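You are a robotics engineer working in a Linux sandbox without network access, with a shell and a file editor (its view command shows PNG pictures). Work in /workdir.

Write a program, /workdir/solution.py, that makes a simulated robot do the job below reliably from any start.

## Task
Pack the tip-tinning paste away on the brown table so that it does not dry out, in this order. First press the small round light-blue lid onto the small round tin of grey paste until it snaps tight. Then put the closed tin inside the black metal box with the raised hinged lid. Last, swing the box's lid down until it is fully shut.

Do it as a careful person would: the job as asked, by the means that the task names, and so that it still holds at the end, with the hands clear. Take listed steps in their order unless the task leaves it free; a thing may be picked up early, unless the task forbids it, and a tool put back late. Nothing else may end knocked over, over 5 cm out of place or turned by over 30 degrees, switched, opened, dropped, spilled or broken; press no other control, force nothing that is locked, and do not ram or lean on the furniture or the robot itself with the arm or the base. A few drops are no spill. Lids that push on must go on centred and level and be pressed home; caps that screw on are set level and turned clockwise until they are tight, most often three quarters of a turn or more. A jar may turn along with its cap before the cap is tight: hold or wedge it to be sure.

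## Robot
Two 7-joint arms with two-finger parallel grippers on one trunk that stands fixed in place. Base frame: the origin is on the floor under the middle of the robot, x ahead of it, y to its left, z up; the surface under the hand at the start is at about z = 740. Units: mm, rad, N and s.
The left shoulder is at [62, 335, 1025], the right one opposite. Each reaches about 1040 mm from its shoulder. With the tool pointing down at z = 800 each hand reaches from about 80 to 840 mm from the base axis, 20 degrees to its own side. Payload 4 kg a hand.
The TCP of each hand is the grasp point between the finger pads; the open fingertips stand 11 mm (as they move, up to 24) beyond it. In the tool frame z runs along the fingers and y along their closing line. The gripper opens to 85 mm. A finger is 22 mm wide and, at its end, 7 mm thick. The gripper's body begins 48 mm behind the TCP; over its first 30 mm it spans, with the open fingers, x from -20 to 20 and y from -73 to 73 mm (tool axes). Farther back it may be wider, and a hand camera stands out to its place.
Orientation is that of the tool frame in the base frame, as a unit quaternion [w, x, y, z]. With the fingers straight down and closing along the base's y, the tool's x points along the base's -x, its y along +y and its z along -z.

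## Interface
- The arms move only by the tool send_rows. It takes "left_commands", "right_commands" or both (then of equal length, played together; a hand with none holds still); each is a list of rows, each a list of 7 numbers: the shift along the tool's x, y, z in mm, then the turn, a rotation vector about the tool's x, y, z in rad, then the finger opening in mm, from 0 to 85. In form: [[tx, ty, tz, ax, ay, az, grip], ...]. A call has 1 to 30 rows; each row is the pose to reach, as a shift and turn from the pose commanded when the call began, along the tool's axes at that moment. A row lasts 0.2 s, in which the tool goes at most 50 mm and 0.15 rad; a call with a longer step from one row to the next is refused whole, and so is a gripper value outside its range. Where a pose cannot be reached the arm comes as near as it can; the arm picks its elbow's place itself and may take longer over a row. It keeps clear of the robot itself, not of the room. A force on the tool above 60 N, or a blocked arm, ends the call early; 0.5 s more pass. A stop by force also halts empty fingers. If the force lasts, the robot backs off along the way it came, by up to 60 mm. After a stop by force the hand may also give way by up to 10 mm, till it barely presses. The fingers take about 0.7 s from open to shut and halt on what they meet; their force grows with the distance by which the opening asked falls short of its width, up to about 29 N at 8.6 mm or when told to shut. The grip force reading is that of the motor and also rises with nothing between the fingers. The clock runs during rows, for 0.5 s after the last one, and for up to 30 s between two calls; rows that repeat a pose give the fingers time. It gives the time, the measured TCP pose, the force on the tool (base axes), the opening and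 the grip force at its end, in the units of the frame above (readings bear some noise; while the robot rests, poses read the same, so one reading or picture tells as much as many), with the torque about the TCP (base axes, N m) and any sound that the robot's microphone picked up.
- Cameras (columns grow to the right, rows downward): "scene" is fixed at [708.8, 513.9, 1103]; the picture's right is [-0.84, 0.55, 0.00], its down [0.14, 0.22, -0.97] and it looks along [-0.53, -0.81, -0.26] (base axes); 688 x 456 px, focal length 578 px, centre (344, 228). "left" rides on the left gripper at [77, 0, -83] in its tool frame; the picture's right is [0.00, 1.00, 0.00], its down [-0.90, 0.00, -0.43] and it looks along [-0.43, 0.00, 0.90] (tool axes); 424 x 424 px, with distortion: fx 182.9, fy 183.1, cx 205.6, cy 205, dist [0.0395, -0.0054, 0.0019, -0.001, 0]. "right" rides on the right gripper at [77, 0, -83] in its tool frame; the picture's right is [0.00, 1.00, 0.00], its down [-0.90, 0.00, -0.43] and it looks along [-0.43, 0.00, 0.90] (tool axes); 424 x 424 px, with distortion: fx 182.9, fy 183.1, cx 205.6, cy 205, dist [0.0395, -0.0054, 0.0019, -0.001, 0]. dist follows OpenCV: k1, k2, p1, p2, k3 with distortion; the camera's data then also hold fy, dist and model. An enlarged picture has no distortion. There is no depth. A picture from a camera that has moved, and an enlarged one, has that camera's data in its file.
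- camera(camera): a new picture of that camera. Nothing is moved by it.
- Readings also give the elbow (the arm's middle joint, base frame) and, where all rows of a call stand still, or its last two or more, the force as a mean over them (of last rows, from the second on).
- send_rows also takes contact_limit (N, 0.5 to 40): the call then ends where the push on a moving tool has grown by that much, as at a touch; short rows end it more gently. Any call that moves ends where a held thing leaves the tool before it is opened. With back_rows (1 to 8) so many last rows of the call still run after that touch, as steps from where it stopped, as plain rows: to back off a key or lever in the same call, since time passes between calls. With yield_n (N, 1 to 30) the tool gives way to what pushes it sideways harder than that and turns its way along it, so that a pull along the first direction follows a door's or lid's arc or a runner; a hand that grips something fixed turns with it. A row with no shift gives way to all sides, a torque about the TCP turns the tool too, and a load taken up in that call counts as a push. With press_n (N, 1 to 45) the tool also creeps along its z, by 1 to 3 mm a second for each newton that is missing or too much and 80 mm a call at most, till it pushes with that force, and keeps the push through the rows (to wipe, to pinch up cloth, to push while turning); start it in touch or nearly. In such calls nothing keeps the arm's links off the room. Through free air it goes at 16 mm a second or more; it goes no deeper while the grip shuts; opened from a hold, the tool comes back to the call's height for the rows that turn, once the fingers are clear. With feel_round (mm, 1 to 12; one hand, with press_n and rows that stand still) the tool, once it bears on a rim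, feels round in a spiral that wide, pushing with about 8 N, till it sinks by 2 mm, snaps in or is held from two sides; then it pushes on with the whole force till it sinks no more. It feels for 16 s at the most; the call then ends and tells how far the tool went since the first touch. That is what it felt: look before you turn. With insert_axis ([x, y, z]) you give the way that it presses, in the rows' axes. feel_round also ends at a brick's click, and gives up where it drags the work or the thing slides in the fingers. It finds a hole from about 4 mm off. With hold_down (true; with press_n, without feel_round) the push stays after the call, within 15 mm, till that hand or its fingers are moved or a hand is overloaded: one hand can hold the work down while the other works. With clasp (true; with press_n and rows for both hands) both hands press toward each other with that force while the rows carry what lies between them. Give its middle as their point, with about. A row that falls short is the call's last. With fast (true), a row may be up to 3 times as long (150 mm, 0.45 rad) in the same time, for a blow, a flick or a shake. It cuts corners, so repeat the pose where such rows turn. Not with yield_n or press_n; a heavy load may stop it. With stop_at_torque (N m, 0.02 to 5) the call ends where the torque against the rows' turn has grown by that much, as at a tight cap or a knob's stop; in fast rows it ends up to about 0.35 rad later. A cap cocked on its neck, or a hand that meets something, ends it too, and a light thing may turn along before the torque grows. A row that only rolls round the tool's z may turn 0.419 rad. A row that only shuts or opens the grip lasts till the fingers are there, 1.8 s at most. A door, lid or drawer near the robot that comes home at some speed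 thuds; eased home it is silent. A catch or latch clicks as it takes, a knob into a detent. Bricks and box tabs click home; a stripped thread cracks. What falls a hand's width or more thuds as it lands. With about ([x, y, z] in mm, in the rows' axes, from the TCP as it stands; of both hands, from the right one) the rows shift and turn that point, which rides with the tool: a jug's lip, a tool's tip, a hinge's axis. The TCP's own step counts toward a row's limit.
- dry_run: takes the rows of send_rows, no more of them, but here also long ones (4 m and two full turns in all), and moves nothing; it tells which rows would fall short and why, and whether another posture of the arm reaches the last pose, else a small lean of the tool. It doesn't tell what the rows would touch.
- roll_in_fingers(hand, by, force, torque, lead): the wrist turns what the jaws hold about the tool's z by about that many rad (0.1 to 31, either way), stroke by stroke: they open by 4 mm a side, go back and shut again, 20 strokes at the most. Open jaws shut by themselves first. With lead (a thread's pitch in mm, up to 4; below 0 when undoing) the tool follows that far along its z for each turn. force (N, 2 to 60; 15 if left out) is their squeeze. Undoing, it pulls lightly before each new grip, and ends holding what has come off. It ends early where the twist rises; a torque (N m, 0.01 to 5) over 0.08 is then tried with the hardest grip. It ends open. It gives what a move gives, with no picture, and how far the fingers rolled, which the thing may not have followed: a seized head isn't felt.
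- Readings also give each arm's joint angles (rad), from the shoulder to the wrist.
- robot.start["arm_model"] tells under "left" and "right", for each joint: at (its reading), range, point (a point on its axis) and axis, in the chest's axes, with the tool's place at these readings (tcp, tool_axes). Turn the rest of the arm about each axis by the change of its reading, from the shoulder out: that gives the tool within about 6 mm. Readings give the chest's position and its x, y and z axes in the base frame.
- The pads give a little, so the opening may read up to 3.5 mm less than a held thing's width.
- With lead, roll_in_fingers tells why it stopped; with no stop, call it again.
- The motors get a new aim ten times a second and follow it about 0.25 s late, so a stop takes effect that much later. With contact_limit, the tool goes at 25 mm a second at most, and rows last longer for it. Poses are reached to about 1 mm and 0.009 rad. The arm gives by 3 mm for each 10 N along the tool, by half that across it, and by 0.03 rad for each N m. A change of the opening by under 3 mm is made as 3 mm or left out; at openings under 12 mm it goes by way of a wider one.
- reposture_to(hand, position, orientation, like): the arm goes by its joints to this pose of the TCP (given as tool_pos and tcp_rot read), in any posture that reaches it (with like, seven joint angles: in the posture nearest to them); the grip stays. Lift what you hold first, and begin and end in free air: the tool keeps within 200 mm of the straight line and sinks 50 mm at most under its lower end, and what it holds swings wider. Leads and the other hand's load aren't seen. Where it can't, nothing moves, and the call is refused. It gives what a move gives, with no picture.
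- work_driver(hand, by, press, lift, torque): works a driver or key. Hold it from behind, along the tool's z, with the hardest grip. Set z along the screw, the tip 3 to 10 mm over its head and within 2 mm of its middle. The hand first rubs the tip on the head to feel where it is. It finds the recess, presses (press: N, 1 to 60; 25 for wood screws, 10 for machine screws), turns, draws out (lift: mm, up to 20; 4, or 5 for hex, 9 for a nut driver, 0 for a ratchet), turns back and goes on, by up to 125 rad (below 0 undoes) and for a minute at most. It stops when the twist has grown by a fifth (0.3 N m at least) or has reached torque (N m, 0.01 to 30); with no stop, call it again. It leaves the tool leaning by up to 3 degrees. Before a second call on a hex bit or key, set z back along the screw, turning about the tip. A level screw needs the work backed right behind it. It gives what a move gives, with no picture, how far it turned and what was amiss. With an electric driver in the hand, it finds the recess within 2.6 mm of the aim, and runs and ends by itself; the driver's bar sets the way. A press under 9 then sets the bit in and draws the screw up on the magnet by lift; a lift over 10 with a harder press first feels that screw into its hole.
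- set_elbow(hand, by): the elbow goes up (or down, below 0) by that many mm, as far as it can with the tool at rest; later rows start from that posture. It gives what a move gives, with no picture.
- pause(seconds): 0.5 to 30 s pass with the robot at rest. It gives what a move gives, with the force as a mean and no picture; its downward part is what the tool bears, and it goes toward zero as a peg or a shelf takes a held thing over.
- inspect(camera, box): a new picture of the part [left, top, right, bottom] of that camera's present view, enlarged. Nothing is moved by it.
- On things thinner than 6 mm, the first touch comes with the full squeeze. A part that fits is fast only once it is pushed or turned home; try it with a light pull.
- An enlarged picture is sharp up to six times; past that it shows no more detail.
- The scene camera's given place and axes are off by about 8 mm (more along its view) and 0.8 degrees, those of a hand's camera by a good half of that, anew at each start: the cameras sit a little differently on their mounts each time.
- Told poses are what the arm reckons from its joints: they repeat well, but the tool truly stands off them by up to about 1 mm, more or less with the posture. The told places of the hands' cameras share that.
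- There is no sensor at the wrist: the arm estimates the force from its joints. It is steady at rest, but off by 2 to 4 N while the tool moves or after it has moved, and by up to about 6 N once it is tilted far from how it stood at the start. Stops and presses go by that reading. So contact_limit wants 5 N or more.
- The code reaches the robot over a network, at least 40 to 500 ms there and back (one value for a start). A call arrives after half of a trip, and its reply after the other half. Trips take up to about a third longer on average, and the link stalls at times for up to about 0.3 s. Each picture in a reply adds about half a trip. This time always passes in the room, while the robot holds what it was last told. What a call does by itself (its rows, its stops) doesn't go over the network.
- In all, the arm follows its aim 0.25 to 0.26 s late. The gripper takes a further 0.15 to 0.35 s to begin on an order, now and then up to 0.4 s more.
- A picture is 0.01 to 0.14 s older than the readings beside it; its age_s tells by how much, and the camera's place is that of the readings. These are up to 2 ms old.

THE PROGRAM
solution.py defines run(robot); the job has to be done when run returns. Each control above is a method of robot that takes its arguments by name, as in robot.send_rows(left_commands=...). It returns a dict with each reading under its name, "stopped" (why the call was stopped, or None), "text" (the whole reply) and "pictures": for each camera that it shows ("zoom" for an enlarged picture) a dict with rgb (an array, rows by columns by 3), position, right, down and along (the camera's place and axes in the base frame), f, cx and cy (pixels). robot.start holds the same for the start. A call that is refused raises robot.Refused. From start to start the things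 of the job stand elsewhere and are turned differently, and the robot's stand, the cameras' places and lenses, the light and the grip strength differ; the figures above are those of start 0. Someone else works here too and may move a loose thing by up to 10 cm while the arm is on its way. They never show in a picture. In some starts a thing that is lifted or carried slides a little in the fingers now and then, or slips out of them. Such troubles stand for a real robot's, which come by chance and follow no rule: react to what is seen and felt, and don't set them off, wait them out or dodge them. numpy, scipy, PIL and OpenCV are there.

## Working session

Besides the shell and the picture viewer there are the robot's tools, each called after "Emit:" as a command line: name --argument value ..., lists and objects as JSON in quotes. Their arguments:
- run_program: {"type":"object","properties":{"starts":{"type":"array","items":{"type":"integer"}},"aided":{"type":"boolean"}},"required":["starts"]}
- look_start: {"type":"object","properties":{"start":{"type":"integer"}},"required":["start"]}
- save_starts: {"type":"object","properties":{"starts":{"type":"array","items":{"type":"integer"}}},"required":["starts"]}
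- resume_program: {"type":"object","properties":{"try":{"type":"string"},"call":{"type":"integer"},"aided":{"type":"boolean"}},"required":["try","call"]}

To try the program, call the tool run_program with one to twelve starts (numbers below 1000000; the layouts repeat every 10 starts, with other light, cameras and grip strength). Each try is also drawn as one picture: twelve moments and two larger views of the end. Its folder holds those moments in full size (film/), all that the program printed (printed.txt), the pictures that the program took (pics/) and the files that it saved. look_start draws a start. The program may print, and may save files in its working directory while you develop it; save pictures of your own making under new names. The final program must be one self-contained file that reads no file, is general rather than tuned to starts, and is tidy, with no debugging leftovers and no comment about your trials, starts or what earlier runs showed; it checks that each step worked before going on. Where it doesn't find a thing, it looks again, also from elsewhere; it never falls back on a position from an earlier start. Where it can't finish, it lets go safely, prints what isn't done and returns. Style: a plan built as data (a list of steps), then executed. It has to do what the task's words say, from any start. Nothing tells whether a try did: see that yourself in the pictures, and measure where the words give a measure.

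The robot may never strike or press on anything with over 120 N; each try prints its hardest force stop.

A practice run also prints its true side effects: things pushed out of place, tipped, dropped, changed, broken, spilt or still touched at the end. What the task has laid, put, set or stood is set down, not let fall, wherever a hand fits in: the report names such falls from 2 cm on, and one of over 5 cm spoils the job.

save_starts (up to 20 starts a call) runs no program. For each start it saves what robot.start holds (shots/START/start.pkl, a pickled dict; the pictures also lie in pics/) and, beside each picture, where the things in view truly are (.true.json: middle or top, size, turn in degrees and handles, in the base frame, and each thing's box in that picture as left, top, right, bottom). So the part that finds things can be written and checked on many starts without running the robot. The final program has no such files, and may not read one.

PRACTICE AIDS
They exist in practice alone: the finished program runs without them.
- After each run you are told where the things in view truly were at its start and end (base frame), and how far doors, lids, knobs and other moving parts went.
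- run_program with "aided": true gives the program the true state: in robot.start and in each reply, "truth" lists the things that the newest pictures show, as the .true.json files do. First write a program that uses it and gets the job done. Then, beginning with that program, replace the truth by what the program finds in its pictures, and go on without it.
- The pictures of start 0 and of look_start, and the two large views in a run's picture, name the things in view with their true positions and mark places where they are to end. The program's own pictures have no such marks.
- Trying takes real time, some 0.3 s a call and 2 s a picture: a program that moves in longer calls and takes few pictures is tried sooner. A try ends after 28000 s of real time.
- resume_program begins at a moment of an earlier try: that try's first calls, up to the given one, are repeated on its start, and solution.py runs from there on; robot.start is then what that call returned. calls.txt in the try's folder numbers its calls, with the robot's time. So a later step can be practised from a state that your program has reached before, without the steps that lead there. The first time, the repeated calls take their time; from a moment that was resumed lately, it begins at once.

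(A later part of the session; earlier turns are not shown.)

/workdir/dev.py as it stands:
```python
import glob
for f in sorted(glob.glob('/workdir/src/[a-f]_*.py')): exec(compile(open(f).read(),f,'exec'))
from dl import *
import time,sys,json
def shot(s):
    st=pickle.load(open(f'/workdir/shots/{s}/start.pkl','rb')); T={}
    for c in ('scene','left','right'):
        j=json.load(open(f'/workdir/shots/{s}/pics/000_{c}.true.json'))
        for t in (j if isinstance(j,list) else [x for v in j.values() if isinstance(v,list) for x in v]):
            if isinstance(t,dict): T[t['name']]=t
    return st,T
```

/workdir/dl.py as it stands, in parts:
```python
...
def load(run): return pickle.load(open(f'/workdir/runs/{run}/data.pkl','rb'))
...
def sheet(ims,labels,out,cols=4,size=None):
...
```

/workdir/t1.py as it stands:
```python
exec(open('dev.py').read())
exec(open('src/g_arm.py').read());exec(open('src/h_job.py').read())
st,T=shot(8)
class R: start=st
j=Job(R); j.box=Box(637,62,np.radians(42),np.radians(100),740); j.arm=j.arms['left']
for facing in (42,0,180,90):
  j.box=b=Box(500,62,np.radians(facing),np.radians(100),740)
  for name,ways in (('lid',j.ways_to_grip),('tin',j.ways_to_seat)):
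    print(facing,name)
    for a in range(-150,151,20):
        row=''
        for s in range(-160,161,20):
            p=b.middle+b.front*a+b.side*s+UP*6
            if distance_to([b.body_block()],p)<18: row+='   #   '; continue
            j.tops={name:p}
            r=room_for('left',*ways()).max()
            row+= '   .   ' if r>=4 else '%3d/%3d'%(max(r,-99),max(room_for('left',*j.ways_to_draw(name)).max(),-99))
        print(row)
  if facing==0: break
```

```bash
cd /workdir && cat exp/t1.py; grep -n "== seat_lid" -A60 runs/013_start104/log.txt | cut -c1-230 | sed -n 1,75p
```

```text
_TABLE = {
 0: [('seat_lid','drop_on_tin',(0,0),0)],
 1: [('seat_lid','drop_on_tin',(9,0),0)],
 2: [('seat_lid','drop_on_tin',(0,20),0)],
 3: [('snap_lid','drop'),('set_tin_into_box','drop_box',(0,0))],
 4: [('snap_lid','noslip'),('set_tin_into_box','drop_box',(50,0))],
 5: [('bring_lid_to_tin','shift','tin',(60,50)),('set_tin_into_box','drop_box',(38,10))],
 6: [('pick_up_lid','shift','lid',(50,-70)),('swing_flap','half_swing',4)],
 7: [('make_room_at_tin','draw','tin'),('pick_up_tin','draw','lid'),('swing_flap','half_swing',9)],
 9: [('find_closed_tin','stuck'),('set_tin_into_box','handover')],
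}
37:== seat_lid
38-watch_hold -> ([-1.08, 0.91, 19.24], 0.006) hang 25.4
39-sight -> S([527.34, 0.62, 750.79] r15.1 seen 0.97 tilt 0.0) tin
40-  l t=41.0 n=3  p=[528.5, -0.4, 788.2] yaw=-145 Fz=-0.2 w=34.5 g=37.4   
41-  l t=41.9 n=1 {'contact_limit': 10} p=[528.5, -0.4, 778.7] yaw=-145 Fz=1.1 w=34.5 g=37.7   
42-  l t=44.4 n=10 {'contact_limit': 6} p=[528.8, -0.6, 775.2] yaw=-145 Fz=1.2 w=34.5 g=37.6   touch
43-  l t=45.8 n=4  p=[558.3, 22.3, 787.3] yaw=-145 Fz=0.5 w=34.5 g=37.3   
44-watch_hold -> ([-0.68, 0.67, 19.36], 0.004) hang 25.4
45-sight -> S([525.65, 1.41, 750.79] r15.1 seen 1.00 tilt 0.0) tin
46-  l t=47.4 n=3  p=[526.5, 2.0, 788.0] yaw=-145 Fz=0.6 w=34.5 g=37.4   
47-  l t=48.3 n=1 {'contact_limit': 10} p=[526.8, 1.5, 779.0] yaw=-145 Fz=0.7 w=34.5 g=38.0   
48-  l t=50.9 n=10 {'contact_limit': 6} p=[527.1, 0.9, 773.7] yaw=-145 Fz=1.9 w=34.5 g=37.8   touch
49-FAULT ('snap_lid', 'noslip')
50-== snap_lid
51-  l t=52.5 n=1  p=[527.1, 0.9, 773.7] yaw=-145 Fz=1.3 w=39.6 g=0.1   
52-  l t=53.5 n=1  p=[527.1, 0.8, 773.7] yaw=-145 Fz=1.2 w=45.6 g=0.1   
53-  l t=54.7 n=3  p=[526.9, 1.0, 805.6] yaw=-145 Fz=-1.0 w=45.6 g=0.1   
54-sight -> S([526.76, 1.67, 754.22] r13.5 seen 1.00 tilt 0.0) lid
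55-  l t=56.4 n=1  p=[526.9, 0.9, 805.2] yaw=-145 Fz=-0.9 w=0.0 g=27.9   
56-  l t=57.9 n=3 {'contact_limit': 10} p=[526.6, 1.9, 787.2] yaw=-145 Fz=1.3 w=0.0 g=27.7   
57-  l t=61.1 n=13 {'contact_limit': 6} p=[527.5, 2.3, 777.8] yaw=-145 Fz=5.8 w=0.0 g=27.9   
58-!! snap_lid Trouble("the lid doesn't snap") []
59-  l t=62.5 n=4  p=[526.3, 2.5, 929.8] yaw=-145 Fz=0.1 w=0.0 g=27.8   
60-  l t=63.2 n=1  p=[527.7, 2.3, 931.6] yaw=-145 Fz=0.4 w=0.0 g=27.6   
61-== find_lid_and_tin
62-locate_box -> True Box(516.7,-301.8,132.6,101.4) doubt 3.0 merits [0.81, 0.81, 0.81, 0.81, 0.12] 
63-identify -> (lid, S([526.43, 0.76, 754.11] r13.5 seen 1.00 tilt 0.0)) [528.0, 0.0, 748.23]
64-identify -> (None, None) [692.0, 128.0, 748.23]
65-identify -> (None, None) [544.0, -212.0, 748.23]
66-identify -> (None, None) [718.0, 272.0, 748.23]
67-identify -> (None, None) [484.0, -100.0, 748.23]
68-identify -> (None, None) [698.0, 244.0, 748.23]
69-identify -> (None, None) [528.0, -262.0, 748.23]
70-identify -> (None, None) [690.0, -60.0, 748.23]
71-== make_room_at_tin
72-== pick_up_lid
73-choose [526.43, 0.76, 761.2, -1.57] room 140.971
74-  l t=69.1 n=9  p=[526.6, 0.5, 931.9] yaw=-90 Fz=0.1 w=0.0 g=27.6   
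75-  l t=70.5 n=1  p=[526.6, 0.5, 931.9] yaw=-90 Fz=-0.1 w=49.7 g=0.0   
76-sight -> S([526.5, 0.59, 754.27] r13.5 seen 1.00 tilt 0.0) lid
77-locate_box -> True Box(516.7,-301.8,132.6,101.4) doubt 3.0 merits [0.83, 0.82, 0.82, 0.82, 0.09] 
78-choose [526.5, 0.59, 761.2, -1.57] room 140.820
79-  l t=72.5 n=1  p=[526.6, 0.5, 931.9] yaw=-90 Fz=0.1 w=49.7 g=0.0   
80-  l t=78.1 n=13 {'contact_limit': 10} p=[526.8, 0.2, 804.7] yaw=-90 Fz=1.0 w=49.7 g=0.0   
81-locate_box -> True Box(516.7,-301.8,132.6,101.4) doubt 3.0 merits [0.84, 0.82, 0.82, 0.82, 0.08] 
82-sight -> S([526.15, 1.75, 754.44] r13.5 seen 1.00 tilt 0.0) lid
83-choose [526.15, 1.75, 761.2, -1.57] room 141.828
84-  l t=81.3 n=5 {'contact_limit': 10} p=[526.1, 1.3, 774.1] yaw=-90 Fz=1.1 w=49.7 g=0.0   
85-  l t=83.9 n=14 {'contact_limit': 6} p=[526.5, 0.9, 761.2] yaw=-90 Fz=2.2 w=49.7 g=0.1   touch
86-  l t=84.7 n=1  p=[526.3, 2.2, 771.7] yaw=-90 Fz=0.2 w=49.7 g=0.0   
87-sight -> S([525.94, 2.05, 754.49] r13.5 seen 1.00 tilt 0.0) lid
88-  l t=86.2 n=1  p=[526.5, 2.2, 771.8] yaw=-90 Fz=0.1 w=34.8 g=37.9   
89-watch_hold -> ([0.17, 0.9, 17.35], 0.009) hang 25.4
90-!! pick_up_lid Trouble('the lid has to be laid flat and taken anew') []
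91-choose [526.15, -58.25, 765.6, -1.57] room 96.587
92-  l t=88.5 n=6  p=[526.3, -58.5, 787.6] yaw=-90 Fz=0.0 w=34.8 g=37.8   
93-watch_hold -> ([-0.18, 0.97, 17.39], 0.008) hang 25.4
94-locate_box -> True Box(516.7,-301.8,132.6,101.4) doubt 3.0 merits [0.83, 0.81, 0.81, 0.81, 0.04] 
95-  l t=90.7 n=2 {'contact_limit': 10} p=[526.2, -58.2, 776.0] yaw=-90 Fz=0.0 w=34.8 g=37.8   
96-  l t=93.3 n=11 {'contact_limit': 6} p=[525.8, -57.9, 763.9] yaw=-90 Fz=1.7 w=34.8 g=37.6   touch
97-  l t=94.5 n=1  p=[525.8, -57.9, 763.9] yaw=-90 Fz=1.3 w=46.0 g=0.1   
--
128:== seat_lid
129-watch_hold -> ([0.67, 0.85, 19.19], 0.006) hang 25.4
130-sight -> S([525.7, 1.37, 750.68] r15.1 seen 1.00 tilt 0.0) tin
131-  l t=121.0 n=3  p=[526.8, 2.9, 787.4] yaw=-90 Fz=0.9 w=34.5 g=37.5   
132-  l t=121.9 n=1 {'contact_limit': 10} p=[526.5, 2.6, 778.2] yaw=-90 Fz=0.8 w=34.5 g=37.8   
133-  l t=124.4 n=9 {'contact_limit': 6} p=[527.3, 2.8, 773.9] yaw=-90 Fz=1.5 w=34.5 g=37.5   touch
134-== snap_lid
135-  l t=126.2 n=6 {'press_n': 12} p=[527.7, 2.7, 773.7] yaw=-90 Fz=12.1 w=34.5 g=37.5   
136-  l t=128.0 n=6 {'press_n': 17} p=[528.1, 2.3, 773.4] yaw=-90 Fz=17.0 w=34.5 g=38.0   
137-  l t=129.8 n=6 {'press_n': 22} p=[528.1, 2.2, 772.5] yaw=-90 Fz=22.3 w=34.5 g=37.4  snap 
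138-  l t=131.6 n=6 {'press_n': 4} p=[528.0, 2.1, 772.6] yaw=-90 Fz=3.6 w=34.5 g=37.9  snap 
139-  l t=132.6 n=1  p=[527.7, 3.3, 770.4] yaw=-90 Fz=0.1 w=45.6 g=0.1  snap 
140-  l t=133.8 n=3  p=[526.8, 4.4, 803.2] yaw=-90 Fz=-0.6 w=45.6 g=0.0  snap 
```

```bash
cd /workdir && grep -n "== swing_flap" -A200 runs/013_start107/log.txt | cut -c1-200 | sed -n 1,120p; cat runs/013_start103/printed.txt; grep -n FAULT runs/013_start103/log.txt
```

```text
159:== swing_flap
160-locate_box -> True Box(516.1,-278.5,87.1,101.9) doubt 1.9 merits [0.84, 0.84, 0.52, 0.52, 0.49] 
161-  r t=186.1 n=1  p=[512.8, -279.1, 932.3] yaw=55 Fz=0.9 w=0.0 g=17.1   
162-choose [511.14, -378.49, 887.65, 1.48] room inf
163-  r t=187.7 n=5  p=[511.0, -379.4, 932.0] yaw=85 Fz=1.0 w=0.0 g=17.2   
164-locate_box -> True Box(517.4,-276.4,87.2,101.3) doubt 1.9 merits [0.77, 0.77, 0.76, -0.14, -0.88] 
165-  r t=191.1 n=5 {'contact_limit': 10} p=[510.7, -378.5, 887.0] yaw=85 Fz=1.2 w=0.0 g=17.9   
166-locate_box -> True Box(517.6,-276.2,87.3,101.2) doubt 1.9 merits [0.72, 0.72, 0.72, -0.09, -0.18] 
167-  r t=194.8 n=10  p=[514.8, -305.6, 884.3] yaw=85 Fz=0.8 w=0.0 g=17.1   
168-!! swing_flap Trouble('forced half swing') ['_go2']
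169-  r t=195.9 n=2  p=[514.7, -305.5, 932.8] yaw=85 Fz=-0.2 w=0.0 g=17.3   
170:== swing_flap
171-locate_box -> True Box(517.8,-275.2,88.6,-3.0) doubt 2.2 merits [0.69, 0.66, 0.65, 0.62, 0.16] 
172-choose [518.24, -254.77, 834.81, 1.57] room inf
173-  r t=198.6 n=3  p=[518.9, -255.0, 932.7] yaw=90 Fz=-0.3 w=0.0 g=17.3   
174-locate_box -> True Box(516.5,-279.7,88.7,-3.0) doubt 2.2 merits [0.69, 0.69, 0.67, 0.67, 0.66] 
175-  r t=204.3 n=10 {'contact_limit': 10} p=[518.4, -254.4, 835.2] yaw=90 Fz=1.2 w=0.0 g=17.4   
176-locate_box -> True Box(517.7,-280.4,88.7,-3.9) doubt 1.9 merits [0.68, 0.68, 0.65, 0.65, -1.08] 
177-  r t=206.3 n=2  p=[517.9, -252.4, 821.0] yaw=90 Fz=1.5 w=0.0 g=17.7   
178-== latch_flap
179-locate_box -> True Box(517.9,-280.1,88.7,-4.4) doubt 1.9 merits [0.65, 0.64, 0.56, 0.55, 0.34] 
180-  r t=208.4 n=1 {'contact_limit': 10} p=[518.9, -250.3, 821.3] yaw=90 Fz=1.0 w=0.0 g=17.9   
181-  r t=210.6 n=8 {'contact_limit': 6} p=[518.2, -249.8, 805.0] yaw=90 Fz=1.0 w=0.0 g=17.5   
182-!! latch_flap Trouble("the fingers have missed the box's lid") []
183-  r t=212.0 n=4  p=[518.4, -250.5, 932.9] yaw=90 Fz=0.5 w=0.0 g=16.9   
184:== swing_flap
185-locate_box -> True Box(516.8,-280.7,88.3,-3.4) doubt 1.9 merits [0.75, 0.72, 0.69, 0.67, 0.43] 
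186-choose [517.39, -260.35, 834.81, 1.57] room inf
187-  r t=214.3 n=2  p=[517.6, -260.1, 932.2] yaw=90 Fz=0.1 w=0.0 g=17.4   
188-locate_box -> True Box(516.3,-280.6,88.7,-3.8) doubt 1.9 merits [0.64, 0.64, 0.62, 0.62, 0.62] 
189-  r t=219.8 n=10 {'contact_limit': 10} p=[517.2, -260.1, 834.0] yaw=90 Fz=1.8 w=0.0 g=17.8   
190-locate_box -> True Box(517.7,-280.3,88.4,-5.1) doubt 1.9 merits [0.66, 0.65, 0.63, 0.63, 0.63] 
191-  r t=221.8 n=2  p=[517.8, -257.7, 820.6] yaw=90 Fz=1.9 w=0.0 g=17.4   
192-== latch_flap
193-locate_box -> True Box(518.0,-280.0,88.4,-5.1) doubt 1.9 merits [0.67, 0.67, 0.56, 0.54, 0.36] 
194-  r t=224.2 n=1 {'contact_limit': 10} p=[518.8, -250.1, 820.0] yaw=90 Fz=1.1 w=0.0 g=17.7   
195-  r t=226.4 n=8 {'contact_limit': 6} p=[518.9, -250.3, 805.4] yaw=90 Fz=0.8 w=0.0 g=17.5   
196-!! latch_flap Trouble("the fingers have missed the box's lid") []
197-  r t=227.9 n=4  p=[519.0, -250.5, 932.8] yaw=90 Fz=0.2 w=0.0 g=17.4   
198:== swing_flap
199-  r t=229.5 n=1  p=[519.0, -250.5, 932.6] yaw=90 Fz=0.0 w=85.3 g=0.0   
200-  r t=234.0 n=20  p=[536.2, -208.2, 1004.7] yaw=-51 Fz=-0.2 w=85.3 g=0.1   
201-  r t=235.4 n=4  p=[540.0, -200.0, 1020.2] yaw=-80 Fz=-0.9 w=85.3 g=0.0   
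202-locate_box -> True Box(518.2,-277.5,88.2,-4.6) doubt 1.9 merits [0.81, 0.8, 0.78, 0.78, 0.3] 
203-  r t=238.7 n=1  p=[540.0, -200.2, 1019.9] yaw=-80 Fz=-0.9 w=0.0 g=19.5   
204-choose [518.82, -257.09, 834.81, -1.57] room inf
205-  r t=240.1 n=4  p=[518.6, -257.7, 932.3] yaw=-90 Fz=1.0 w=0.0 g=19.3   
206-locate_box -> True Box(517.8,-277.0,88.0,-4.5) doubt 1.9 merits [0.66, 0.66, 0.65, 0.62, 0.62] 
207-  r t=245.8 n=10 {'contact_limit': 10} p=[518.4, -257.1, 833.9] yaw=-90 Fz=1.2 w=0.0 g=19.2   
208-locate_box -> False Box(517.8,-277.0,88.0,-4.5) doubt 1.9 merits [-0.25, -0.27, -0.3, -0.31, -0.31] 
209-!! swing_flap Trouble('the box is out of sight') ['watch_box']
210-  r t=251.4 n=3  p=[518.2, -257.2, 933.3] yaw=-90 Fz=0.3 w=0.0 g=19.6   
211:== swing_flap
212-locate_box -> True Box(517.6,-277.1,88.0,-4.5) doubt 1.9 merits [0.81, 0.68, 0.63, 0.23, 0.22] 
213-choose [518.36, -256.66, 834.81, -1.57] room inf
214-  r t=253.7 n=2  p=[518.3, -257.2, 932.8] yaw=-90 Fz=0.3 w=0.0 g=19.4   
215-locate_box -> True Box(518.3,-277.2,87.9,-4.6) doubt 1.9 merits [0.64, 0.64, 0.63, 0.63, 0.6] 
216-  r t=259.2 n=10 {'contact_limit': 10} p=[518.1, -256.7, 834.4] yaw=-90 Fz=1.5 w=0.0 g=19.2   
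217-locate_box -> False Box(518.3,-277.2,87.9,-4.6) doubt 1.9 merits [-0.17, -0.19, -0.2, -0.2, -0.21] 
218-!! swing_flap Trouble('the box is out of sight') ['watch_box']
219-  r t=265.6 n=3  p=[518.5, -256.9, 933.2] yaw=-90 Fz=1.1 w=0.0 g=19.1   
220:== swing_flap
221-  r t=267.6 n=1  p=[518.6, -256.8, 932.8] yaw=-90 Fz=0.7 w=85.3 g=0.0   
222-  r t=272.2 n=20  p=[467.7, -200.9, 1017.9] yaw=48 Fz=-0.2 w=85.3 g=0.0   
223-  r t=275.6 n=14  p=[430.4, -159.9, 1080.4] yaw=149 Fz=0.6 w=85.3 g=0.0   
224-locate_box -> True Box(518.3,-277.2,87.9,-4.6) doubt 1.9 merits [0.8, 0.8, 0.68, 0.34, 0.21] 
225-  r t=279.1 n=1  p=[430.5, -159.8, 1080.2] yaw=149 Fz=0.7 w=0.0 g=19.3   
226-choose [518.99, -256.82, 834.81, 1.57] room inf
227-  r t=281.5 n=9  p=[520.1, -256.6, 931.9] yaw=90 Fz=-0.2 w=0.0 g=19.3   
228-locate_box -> True Box(517.0,-279.9,88.4,-4.5) doubt 1.9 merits [0.73, 0.73, 0.73, 0.71, -0.93] 
229-  r t=287.1 n=10 {'contact_limit': 10} p=[518.8, -257.0, 834.8] yaw=90 Fz=1.1 w=0.0 g=19.1   
230-locate_box -> True Box(517.8,-280.2,88.2,-5.6) doubt 1.9 merits [0.67, 0.65, 0.65, 0.65, -1.18] 
231-  r t=289.2 n=2  p=[518.3, -254.5, 820.9] yaw=90 Fz=1.9 w=0.0 g=19.3   
232-== latch_flap
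233-locate_box -> True Box(517.8,-280.3,88.2,-5.2) doubt 1.9 merits [0.65, 0.64, 0.58, 0.56, 0.52] 
234-  r t=291.4 n=1 {'contact_limit': 10} p=[518.9, -250.5, 820.3] yaw=90 Fz=0.4 w=0.0 g=19.3   
235-  r t=293.5 n=8 {'contact_limit': 6} p=[519.2, -250.9, 805.4] yaw=90 Fz=2.1 w=0.0 g=19.0   
236-!! latch_flap Trouble("the fingers have missed the box's lid") []
237-  r t=295.1 n=4  p=[518.8, -250.8, 933.0] yaw=90 Fz=-0.1 w=0.0 g=19.8   
238:== swing_flap
239-locate_box -> True Box(516.5,-280.8,88.2,-4.5) doubt 1.9 merits [0.68, 0.67, 0.65, 0.62, 0.57] 
240-choose [517.12, -260.39, 834.81, 1.57] room inf
241-  r t=297.4 n=2  p=[516.6, -260.5, 932.6] yaw=90 Fz=0.6 w=0.0 g=19.3   
242-locate_box -> True Box(516.5,-280.5,88.4,-4.3) doubt 1.9 merits [0.68, 0.68, 0.67, 0.66, -1.19] 
243-  r t=303.0 n=10 {'contact_limit': 10} p=[517.3, -260.4, 834.2] yaw=90 Fz=1.7 w=0.0 g=19.7   
244-locate_box -> True Box(517.5,-279.9,88.2,-5.0) doubt 1.8 merits [0.71, 0.71, 0.71, 0.7, 0.68] 
245-  r t=305.1 n=2  p=[516.9, -258.3, 821.0] yaw=90 Fz=1.7 w=0.0 g=19.3   
246-== latch_flap
247-locate_box -> True Box(517.9,-280.2,88.1,-5.1) doubt 1.8 merits [0.65, 0.64, 0.57, 0.53, 0.47] 
248-  r t=307.5 n=1 {'contact_limit': 10} p=[519.1, -250.4, 821.2] yaw=90 Fz=0.1 w=0.0 g=19.8   
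249-  r t=309.6 n=8 {'contact_limit': 6} p=[519.3, -250.2, 805.4] yaw=90 Fz=1.8 w=0.0 g=19.1   
250-!! latch_flap Trouble("the fingers have missed the box's lid") []
251-  r t=311.1 n=4  p=[518.8, -250.5, 933.5] yaw=90 Fz=-0.6 w=0.0 g=19.3   
252:== swing_flap
253-  r t=312.9 n=1  p=[518.7, -250.4, 932.2] yaw=90 Fz=0.6 w=85.3 g=0.1   
254-  r t=317.5 n=20  p=[536.0, -209.1, 1004.6] yaw=-51 Fz=0.5 w=85.3 g=0.1   
255-  r t=318.9 n=4  p=[539.1, -200.7, 1020.1] yaw=-80 Fz=0.1 w=85.3 g=0.1   
256-locate_box -> True Box(518.1,-277.3,87.8,-5.1) doubt 1.8 merits [0.76, 0.72, 0.7, 0.68, 0.25] 
257-  r t=322.3 n=1  p=[539.0, -200.8, 1020.2] yaw=-80 Fz=0.1 w=0.0 g=19.5   
258-choose [518.88, -256.88, 834.81, -1.57] room inf
259-  r t=323.6 n=4  p=[518.9, -256.8, 932.3] yaw=-90 Fz=1.7 w=0.0 g=20.1   
260-locate_box -> True Box(517.5,-277.0,87.9,-4.7) doubt 1.8 merits [0.62, 0.61, 0.61, 0.61, 0.61] 
261-  r t=329.1 n=10 {'contact_limit': 10} p=[518.8, -256.4, 834.7] yaw=-90 Fz=1.5 w=0.0 g=19.4   
262-locate_box -> False Box(517.5,-277.0,87.9,-4.7) doubt 1.8 merits [-0.15, -0.16, -0.16, -0.17, -0.17] 
263-!! swing_flap Trouble('the box is out of sight') ['watch_box']
264-  r t=334.8 n=3  p=[518.7, -256.8, 932.8] yaw=-90 Fz=0.6 w=0.0 g=19.7   
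265:== swing_flap
266-locate_box -> True Box(516.5,-276.5,87.6,65.3) doubt 2.2 merits [0.78, 0.62, 0.62, 0.24, 0.21] 
267-choose [514.59, -323.18, 891.58, -1.57] room inf
268-  r t=337.3 n=3  p=[514.5, -322.5, 932.2] yaw=-90 Fz=0.3 w=0.0 g=19.6   
269-locate_box -> True Box(516.9,-273.8,87.6,65.4) doubt 2.2 merits [0.16, 0.16, 0.16, 0.15, -0.16] 
270-  r t=340.4 n=5 {'contact_limit': 10} p=[514.7, -323.0, 891.0] yaw=-90 Fz=1.0 w=0.0 g=19.3   
271-locate_box -> True Box(516.6,-273.2,87.4,65.4) doubt 2.1 merits [0.74, 0.74, 0.73, 0.73, 0.72] 
272-  r t=344.8 n=14  p=[517.2, -254.1, 820.4] yaw=-90 Fz=2.1 w=0.0 g=19.0   
273-== latch_flap
274-locate_box -> True Box(516.8,-274.6,87.3,3.6) doubt 1.8 merits [0.84, 0.84, 0.84, 0.84, 0.21] 
275-  r t=347.1 n=1 {'contact_limit': 10} p=[517.9, -244.6, 820.3] yaw=-90 Fz=0.7 w=0.0 g=19.0   
276-  r t=349.5 n=8 {'contact_limit': 6} p=[518.7, -244.6, 809.3] yaw=-90 Fz=2.3 w=0.0 g=14.0  click touch
277-  r t=351.2 n=6 {'press_n': 4} p=[518.9, -244.2, 809.2] yaw=-90 Fz=3.9 w=0.0 g=13.9  click 
278-  r t=352.8 n=4  p=[517.8, -245.1, 931.2] yaw=-90 Fz=0.5 w=0.0 g=19.9  click 
FAULTS [('snap_lid', 'drop'), ('set_tin_into_box', 'drop_box', (0, 0))]
setback: the hand has lost its hold
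done: the lid pressed onto the tin
done: the closed tin put into the box
done: the box shut
51:FAULT ('snap_lid', 'drop')
86:FAULT ('set_tin_into_box', 'drop_box', (0, 0))
```

```bash
cd /workdir && grep -l "lost its hold" runs/*/printed.txt | tr '\n' ' '; echo; ls runs | wc -l; grep -n "check_tin_in_box" -A14 runs/013_start105/log.txt | cut -c1-200 | head -40; ls runs/013_start105/pics | wc -l; cat dl.py; cat dev.py; grep -n "inspect" runs/013_start105/calls.txt | awk 'NR%15==0' | head
```

```text
runs/013_start100/printed.txt runs/013_start101/printed.txt runs/013_start102/printed.txt runs/013_start103/printed.txt runs/013_start105/printed.txt 
60
651:== check_tin_in_box
652-  l t=981.9 n=8  p=[329.6, 300.3, 1100.0] yaw=109 Fz=-1.1 w=85.2 g=0.0 ELY 405  
653-choose [403.98, -249.18, 931.73, -1.92] room inf
654-  r t=984.4 n=8  p=[403.4, -249.7, 931.4] yaw=-110 Fz=0.8 w=85.2 g=0.1   
655-locate_box -> True Box(390.9,-286.0,63.7,99.8) doubt 1.8 merits [0.84, 0.84, 0.84, 0.84, -0.74] 
656-sight -> None lid
657:!! check_tin_in_box Trouble('the lid is not where it was') ['measure']
658-== find_closed_tin
659-locate_box -> True Box(391.1,-286.3,63.7,99.7) doubt 1.8 merits [0.87, 0.87, 0.87, 0.87, 0.87] 
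660-identify -> (None, None) [406.0, -254.0, 747.73]
661-identify -> (None, None) [718.0, 78.0, 747.73]
662-identify -> (None, None) [428.0, -406.0, 747.73]
663-identify -> (None, None) [706.0, -68.0, 747.73]
664-identify -> (None, None) [286.0, 452.0, 747.73]
665-identify -> (None, None) [718.0, -60.0, 747.73]
666-identify -> (None, None) [160.0, 532.0, 747.73]
667-identify -> (None, None) [286.0, 478.0, 747.73]
668-identify -> (None, None) [290.0, -284.0, 747.73]
669-  r t=998.6 n=8  p=[329.9, -419.6, 1099.5] yaw=-109 Fz=0.9 w=85.2 g=0.1   
670-  l t=1003.5 n=20  p=[384.5, 202.4, 1089.1] yaw=-31 Fz=-1.1 w=85.2 g=0.0   
671-  l t=1007.6 n=16  p=[430.0, 119.8, 1079.6] yaw=-149 Fz=0.6 w=85.2 g=0.0   
2000
import pickle,glob,numpy as np
from PIL import Image, ImageDraw
def load(run): return pickle.load(open(f'/workdir/runs/{run}/data.pkl','rb'))
RUNS=sorted(p.split('/')[-2] for p in glob.glob('/workdir/runs/00[56]*/data.pkl'))
def sheet(ims,labels,out,cols=4,size=None):
    ims=[Image.fromarray(np.asarray(i).astype(np.uint8)) for i in ims]
    if size: ims=[i.resize((size,int(size*i.height/i.width)),Image.LANCZOS) for i in ims]
    w=max(i.width for i in ims);h=max(i.height for i in ims)
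    m=Image.new('RGB',(w*min(cols,len(ims)),h*((len(ims)+cols-1)//cols)));d=ImageDraw.Draw(m)
    for k,i in enumerate(ims):
        m.paste(i,(k%cols*w,k//cols*h)); d.text((k%cols*w+3,k//cols*h+3),labels[k],fill=(255,255,0))
    m.save('/workdir/v/'+out)
import glob
for f in sorted(glob.glob('/workdir/src/[a-f]_*.py')): exec(compile(open(f).read(),f,'exec'))
from dl import *
import time,sys,json
def shot(s):
    st=pickle.load(open(f'/workdir/shots/{s}/start.pkl','rb')); T={}
    for c in ('scene','left','right'):
        j=json.load(open(f'/workdir/shots/{s}/pics/000_{c}.true.json'))
        for t in (j if isinstance(j,list) else [x for v in j.values() if isinstance(v,list) for x in v]):
            if isinstance(t,dict): T[t['name']]=t
    return st,T
48:48 71.6 s inspect
107:107 149.1 s inspect
133:133 181.1 s inspect
153:153 199.2 s inspect
177:177 226.3 s inspect
202:202 253.5 s inspect
223:223 277.0 s inspect
250:250 318.8 s inspect
278:278 364.0 s inspect
299:299 387.8 s inspect
```

```bash
cd /workdir && grep -H "setback" runs/0{07,08,09,10,11,12}*/printed.txt | cut -c1-220; ls runs; grep -n " 98[0-9]\.[0-9] s" runs/013_start105/calls.txt; ls runs/013_start105/pics | sed -n '1,12p'; grep -n "== set_tin_into_box" -A30 runs/013_start105/log.txt | cut -c1-200 | head -50
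```

```text
runs/007_start21/printed.txt:setback: the lid is off the middle between the fingers
runs/007_start21/printed.txt:setback: the box has been moved
runs/007_start21/printed.txt:setback: the lid is not where it was
runs/007_start21/printed.txt:setback: the lid is off the middle between the fingers
runs/008_start21/printed.txt:setback: the box has been moved
runs/008_start21/printed.txt:setback: the tin is not where it was
runs/008_start21/printed.txt:setback: the tin is not where it was
runs/008_start22/printed.txt:setback: the left arm stopped in row 3 (left hand): the held thing left the tool; the commanded pose is now the 
runs/008_start22/printed.txt:setback: the lid is not where it was
runs/008_start22/printed.txt:setback: the lid is not where it was
runs/008_start26/printed.txt:setback: the left arm stopped in row 10 (left hand): the held thing left the tool; the commanded pose is now the
runs/009_start23/printed.txt:setback: the left arm stopped in row 5 (left hand): the held thing left the tool; the commanded pose is now the 
runs/009_start23/printed.txt:setback: the left arm stopped in row 4 (left hand): the held thing left the tool; the commanded pose is now the 
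runs/009_start23/printed.txt:setback: the left arm stopped in row 3 (left hand): the held thing left the tool; the commanded pose is now the 
runs/009_start27/printed.txt:setback: the left arm stopped in row 1 (left hand): the held thing left the tool; the commanded pose is now the 
runs/010_start23/printed.txt:setback: the left arm stopped in row 7 (left hand): the held thing left the tool; the commanded pose is now the 
runs/010_start28/printed.txt:setback: the hand has no room there
runs/010_start28/printed.txt:setback: the hand has no room there
runs/010_start28/printed.txt:setback: the hand has no room there
runs/010_start28/printed.txt:setback: the hand has no room there
runs/010_start28/printed.txt:setback: the hand has no room there
runs/010_start28/printed.txt:setback: the hand has no room there
runs/010_start28/printed.txt:setback: the hand has no room there
runs/010_start28/printed.txt:setback: the hand has no room there
runs/010_start28/printed.txt:setback: the hand has no room there
runs/010_start28/printed.txt:setback: the hand has no room there
runs/010_start28/printed.txt:setback: the hand has no room there
runs/010_start28/printed.txt:setback: the hand has no room there
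runs/010_start28/printed.txt:setback: the hand has no room there
runs/010_start28/printed.txt:setback: the hand has no room there
runs/010_start28/printed.txt:setback: the hand has no room there
runs/010_start28/printed.txt:setback: the hand has no room there
runs/010_start28/printed.txt:setback: the hand has no room there
runs/010_start28/printed.txt:setback: the hand has no room there
runs/010_start28/printed.txt:setback: the hand has no room there
runs/010_start28/printed.txt:setback: the hand has no room there
runs/012_start30/printed.txt:setback: the left arm stopped in row 6 (left hand): the held thing left the tool; the commanded pose is now the 
runs/012_start41/printed.txt:setback: the lid is not where it was
002_start0
003_start0
004_start0
005_start1
005_start2
005_start3
005_start8
006_start1
006_start10
006_start11
006_start12
006_start13
006_start14
006_start4
006_start5
006_start6
006_start7
006_start8
006_start9
007_start20
007_start21
008_start21
008_start22
008_start23
008_start24
008_start25
008_start26
009_start23
009_start24
009_start25
009_start27
010_start21
010_start22
010_start23
010_start27
010_start28
010_start29
011_start38
011_start48
012_start30
012_start31
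012_start32
012_start33
012_start34
012_start35
012_start36
012_start37
012_start39
012_start40
012_start41
012_start43
013_start100
013_start101
013_start102
013_start103
013_start104
013_start105
013_start106
013_start107
013_start109
747:747 981.9 s send_rows
748:748 984.4 s send_rows
749:749 984.8 s camera
750:750 985.3 s camera
751:751 985.9 s camera
752:752 987.1 s inspect
753:753 987.8 s camera
754:754 988.3 s camera
755:755 988.8 s camera
000_left.json
000_left.png
000_right.json
000_right.png
000_scene.json
000_scene.png
001_left.json
001_left.png
002_right.json
002_right.png
003_scene.json
003_scene.png
650:== set_tin_into_box
651-== check_tin_in_box
652-  l t=981.9 n=8  p=[329.6, 300.3, 1100.0] yaw=109 Fz=-1.1 w=85.2 g=0.0 ELY 405  
653-choose [403.98, -249.18, 931.73, -1.92] room inf
654-  r t=984.4 n=8  p=[403.4, -249.7, 931.4] yaw=-110 Fz=0.8 w=85.2 g=0.1   
655-locate_box -> True Box(390.9,-286.0,63.7,99.8) doubt 1.8 merits [0.84, 0.84, 0.84, 0.84, -0.74] 
656-sight -> None lid
657-!! check_tin_in_box Trouble('the lid is not where it was') ['measure']
658-== find_closed_tin
659-locate_box -> True Box(391.1,-286.3,63.7,99.7) doubt 1.8 merits [0.87, 0.87, 0.87, 0.87, 0.87] 
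660-identify -> (None, None) [406.0, -254.0, 747.73]
661-identify -> (None, None) [718.0, 78.0, 747.73]
662-identify -> (None, None) [428.0, -406.0, 747.73]
663-identify -> (None, None) [706.0, -68.0, 747.73]
664-identify -> (None, None) [286.0, 452.0, 747.73]
665-identify -> (None, None) [718.0, -60.0, 747.73]
666-identify -> (None, None) [160.0, 532.0, 747.73]
667-identify -> (None, None) [286.0, 478.0, 747.73]
668-identify -> (None, None) [290.0, -284.0, 747.73]
669-  r t=998.6 n=8  p=[329.9, -419.6, 1099.5] yaw=-109 Fz=0.9 w=85.2 g=0.1   
670-  l t=1003.5 n=20  p=[384.5, 202.4, 1089.1] yaw=-31 Fz=-1.1 w=85.2 g=0.0   
671-  l t=1007.6 n=16  p=[430.0, 119.8, 1079.6] yaw=-149 Fz=0.6 w=85.2 g=0.0   
672-identify -> (None, None) [406.0, -248.0, 747.73]
673-identify -> (None, None) [624.0, -134.0, 747.73]
674-identify -> (None, None) [708.0, 184.0, 747.73]
675-identify -> (None, None) [674.0, -376.0, 747.73]
676-identify -> (None, None) [710.0, -452.0, 747.73]
677-identify -> (None, None) [720.0, 76.0, 747.73]
678-identify -> (None, None) [682.0, -404.0, 747.73]
679-identify -> (None, None) [764.0, 118.0, 747.73]
680-identify -> (None, None) [612.0, -184.0, 747.73]
```

```bash
cd /workdir && ls runs/013_start105/pics | sed -n '1500,1510p'; ls runs/013_start105/; grep -n "drop_box" -B3 -A22 runs/013_start105/log.txt | cut -c1-200 | head -50; ls -la runs/013_start105/pics | tail -3
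```

```text
693_left.png
694_right.json
694_right.png
695_scene.json
695_scene.png
696_zoom.json
696_zoom.png
697_zoom.json
697_zoom.png
698_zoom.json
698_zoom.png
calls.txt
film
film.png
log.txt
pics
printed.txt
solution.py
83-sight -> S([483.33, -92.79, 753.18] r13.5 seen 1.00 tilt 0.0) lid
84-  r t=123.7 n=1  p=[482.9, -92.7, 764.5] yaw=30 Fz=0.7 w=35.7 g=37.3   
85-watch_hold -> ([0.17, -0.78, 11.33], 0.010) hang 24.8
86:FAULT ('set_tin_into_box', 'drop_box', (38, 10))
87-choose [386.77, -290.6, 767.47, 0.52] room 8.880
88-  r t=127.4 n=11  p=[426.4, -208.9, 811.6] yaw=30 Fz=-1.5 w=35.7 g=37.5   
89-watch_hold -> ([0.4, -1.22, 11.35], 0.010) hang 24.8
90-locate_box -> True Box(389.2,-285.2,63.6,100.8) doubt 2.4 merits [0.37, 0.37, 0.37, 0.37, 0.32] 
91-  r t=132.4 n=5  p=[386.2, -289.8, 812.4] yaw=30 Fz=-2.0 w=35.7 g=37.7   
92-watch_hold -> ([-0.1, 0.14, 11.42], 0.012) hang 24.8
93-locate_box -> True Box(389.9,-286.7,63.3,101.0) doubt 1.8 merits [0.58, 0.58, 0.57, 0.57, 0.53] 
94-  r t=136.8 n=3  p=[397.7, -247.6, 812.2] yaw=30 Fz=-2.5 w=35.7 g=37.5   
95-  r t=138.6 n=1  p=[398.0, -247.9, 812.2] yaw=30 Fz=-3.0 w=40.5 g=0.1   
96-  r t=140.1 n=1  p=[398.0, -247.9, 812.2] yaw=30 Fz=-2.9 w=20.4 g=0.0   
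97-  r t=141.8 n=1  p=[398.0, -247.9, 812.2] yaw=30 Fz=-2.9 w=46.5 g=0.2   
98-  r t=143.4 n=3  p=[397.9, -248.5, 931.5] yaw=30 Fz=-1.2 w=46.5 g=0.1   
99-== find_closed_tin
100-locate_box -> True Box(388.7,-288.6,63.5,104.7) doubt 1.8 merits [0.79, 0.78, 0.78, 0.78, 0.78] 
101-identify -> (None, None) [298.0, -174.0, 747.73]
102-identify -> (None, None) [626.0, -284.0, 747.73]
103-identify -> (None, None) [714.0, -60.0, 747.73]
104-identify -> (None, None) [620.0, -404.0, 747.73]
105-identify -> (None, None) [354.0, -524.0, 747.73]
106-identify -> (None, None) [614.0, -376.0, 747.73]
107-identify -> (None, None) [676.0, -362.0, 747.73]
108-identify -> (None, None) [676.0, -382.0, 747.73]
-rw-r--r-- 1 agent agent 233170 Jan  1  1970 998_right.png
-rw-r--r-- 1 agent agent    195 Jan  1  1970 999_scene.json
-rw-r--r-- 1 agent agent 367288 Jan  1  1970 999_scene.png
```

```bash
cd /workdir && python3 - <<'E'
import json,glob,numpy as np
from PIL import Image
from dl import sheet
ims=[];lab=[]
for f in sorted(glob.glob('runs/013_start105/pics/*_right.json')):
    j=json.load(open(f)); p=np.array(j['position'])
    if p[2]<1030: ims.append(np.array(Image.open(f[:-4]+'png').convert('RGB'))); lab.append(f.split('/')[-1]+str(p.round()))
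print(len(ims),lab)
sheet(ims[-6:],lab[-6:],'edge.png',cols=3)
E
```

```text
14 ['023_right.json[ 554.   84. 1015.]', '029_right.json[494. -26. 887.]', '043_right.json[557. -74. 869.]', '047_right.json[557. -74. 869.]', '053_right.json[ 488. -133.  869.]', '075_right.json[ 494. -169. 1013.]', '083_right.json[ 550.  -54. 1012.]', '089_right.json[550. -55. 886.]', '103_right.json[ 494. -171.  894.]', '108_right.json[ 454. -254.  894.]', '117_right.json[ 465. -212. 1014.]', '387_right.json[ 692. -304. 1014.]', '776_right.json[ 376. -321. 1014.]', '780_right.json[ 376. -321. 1014.]']
```

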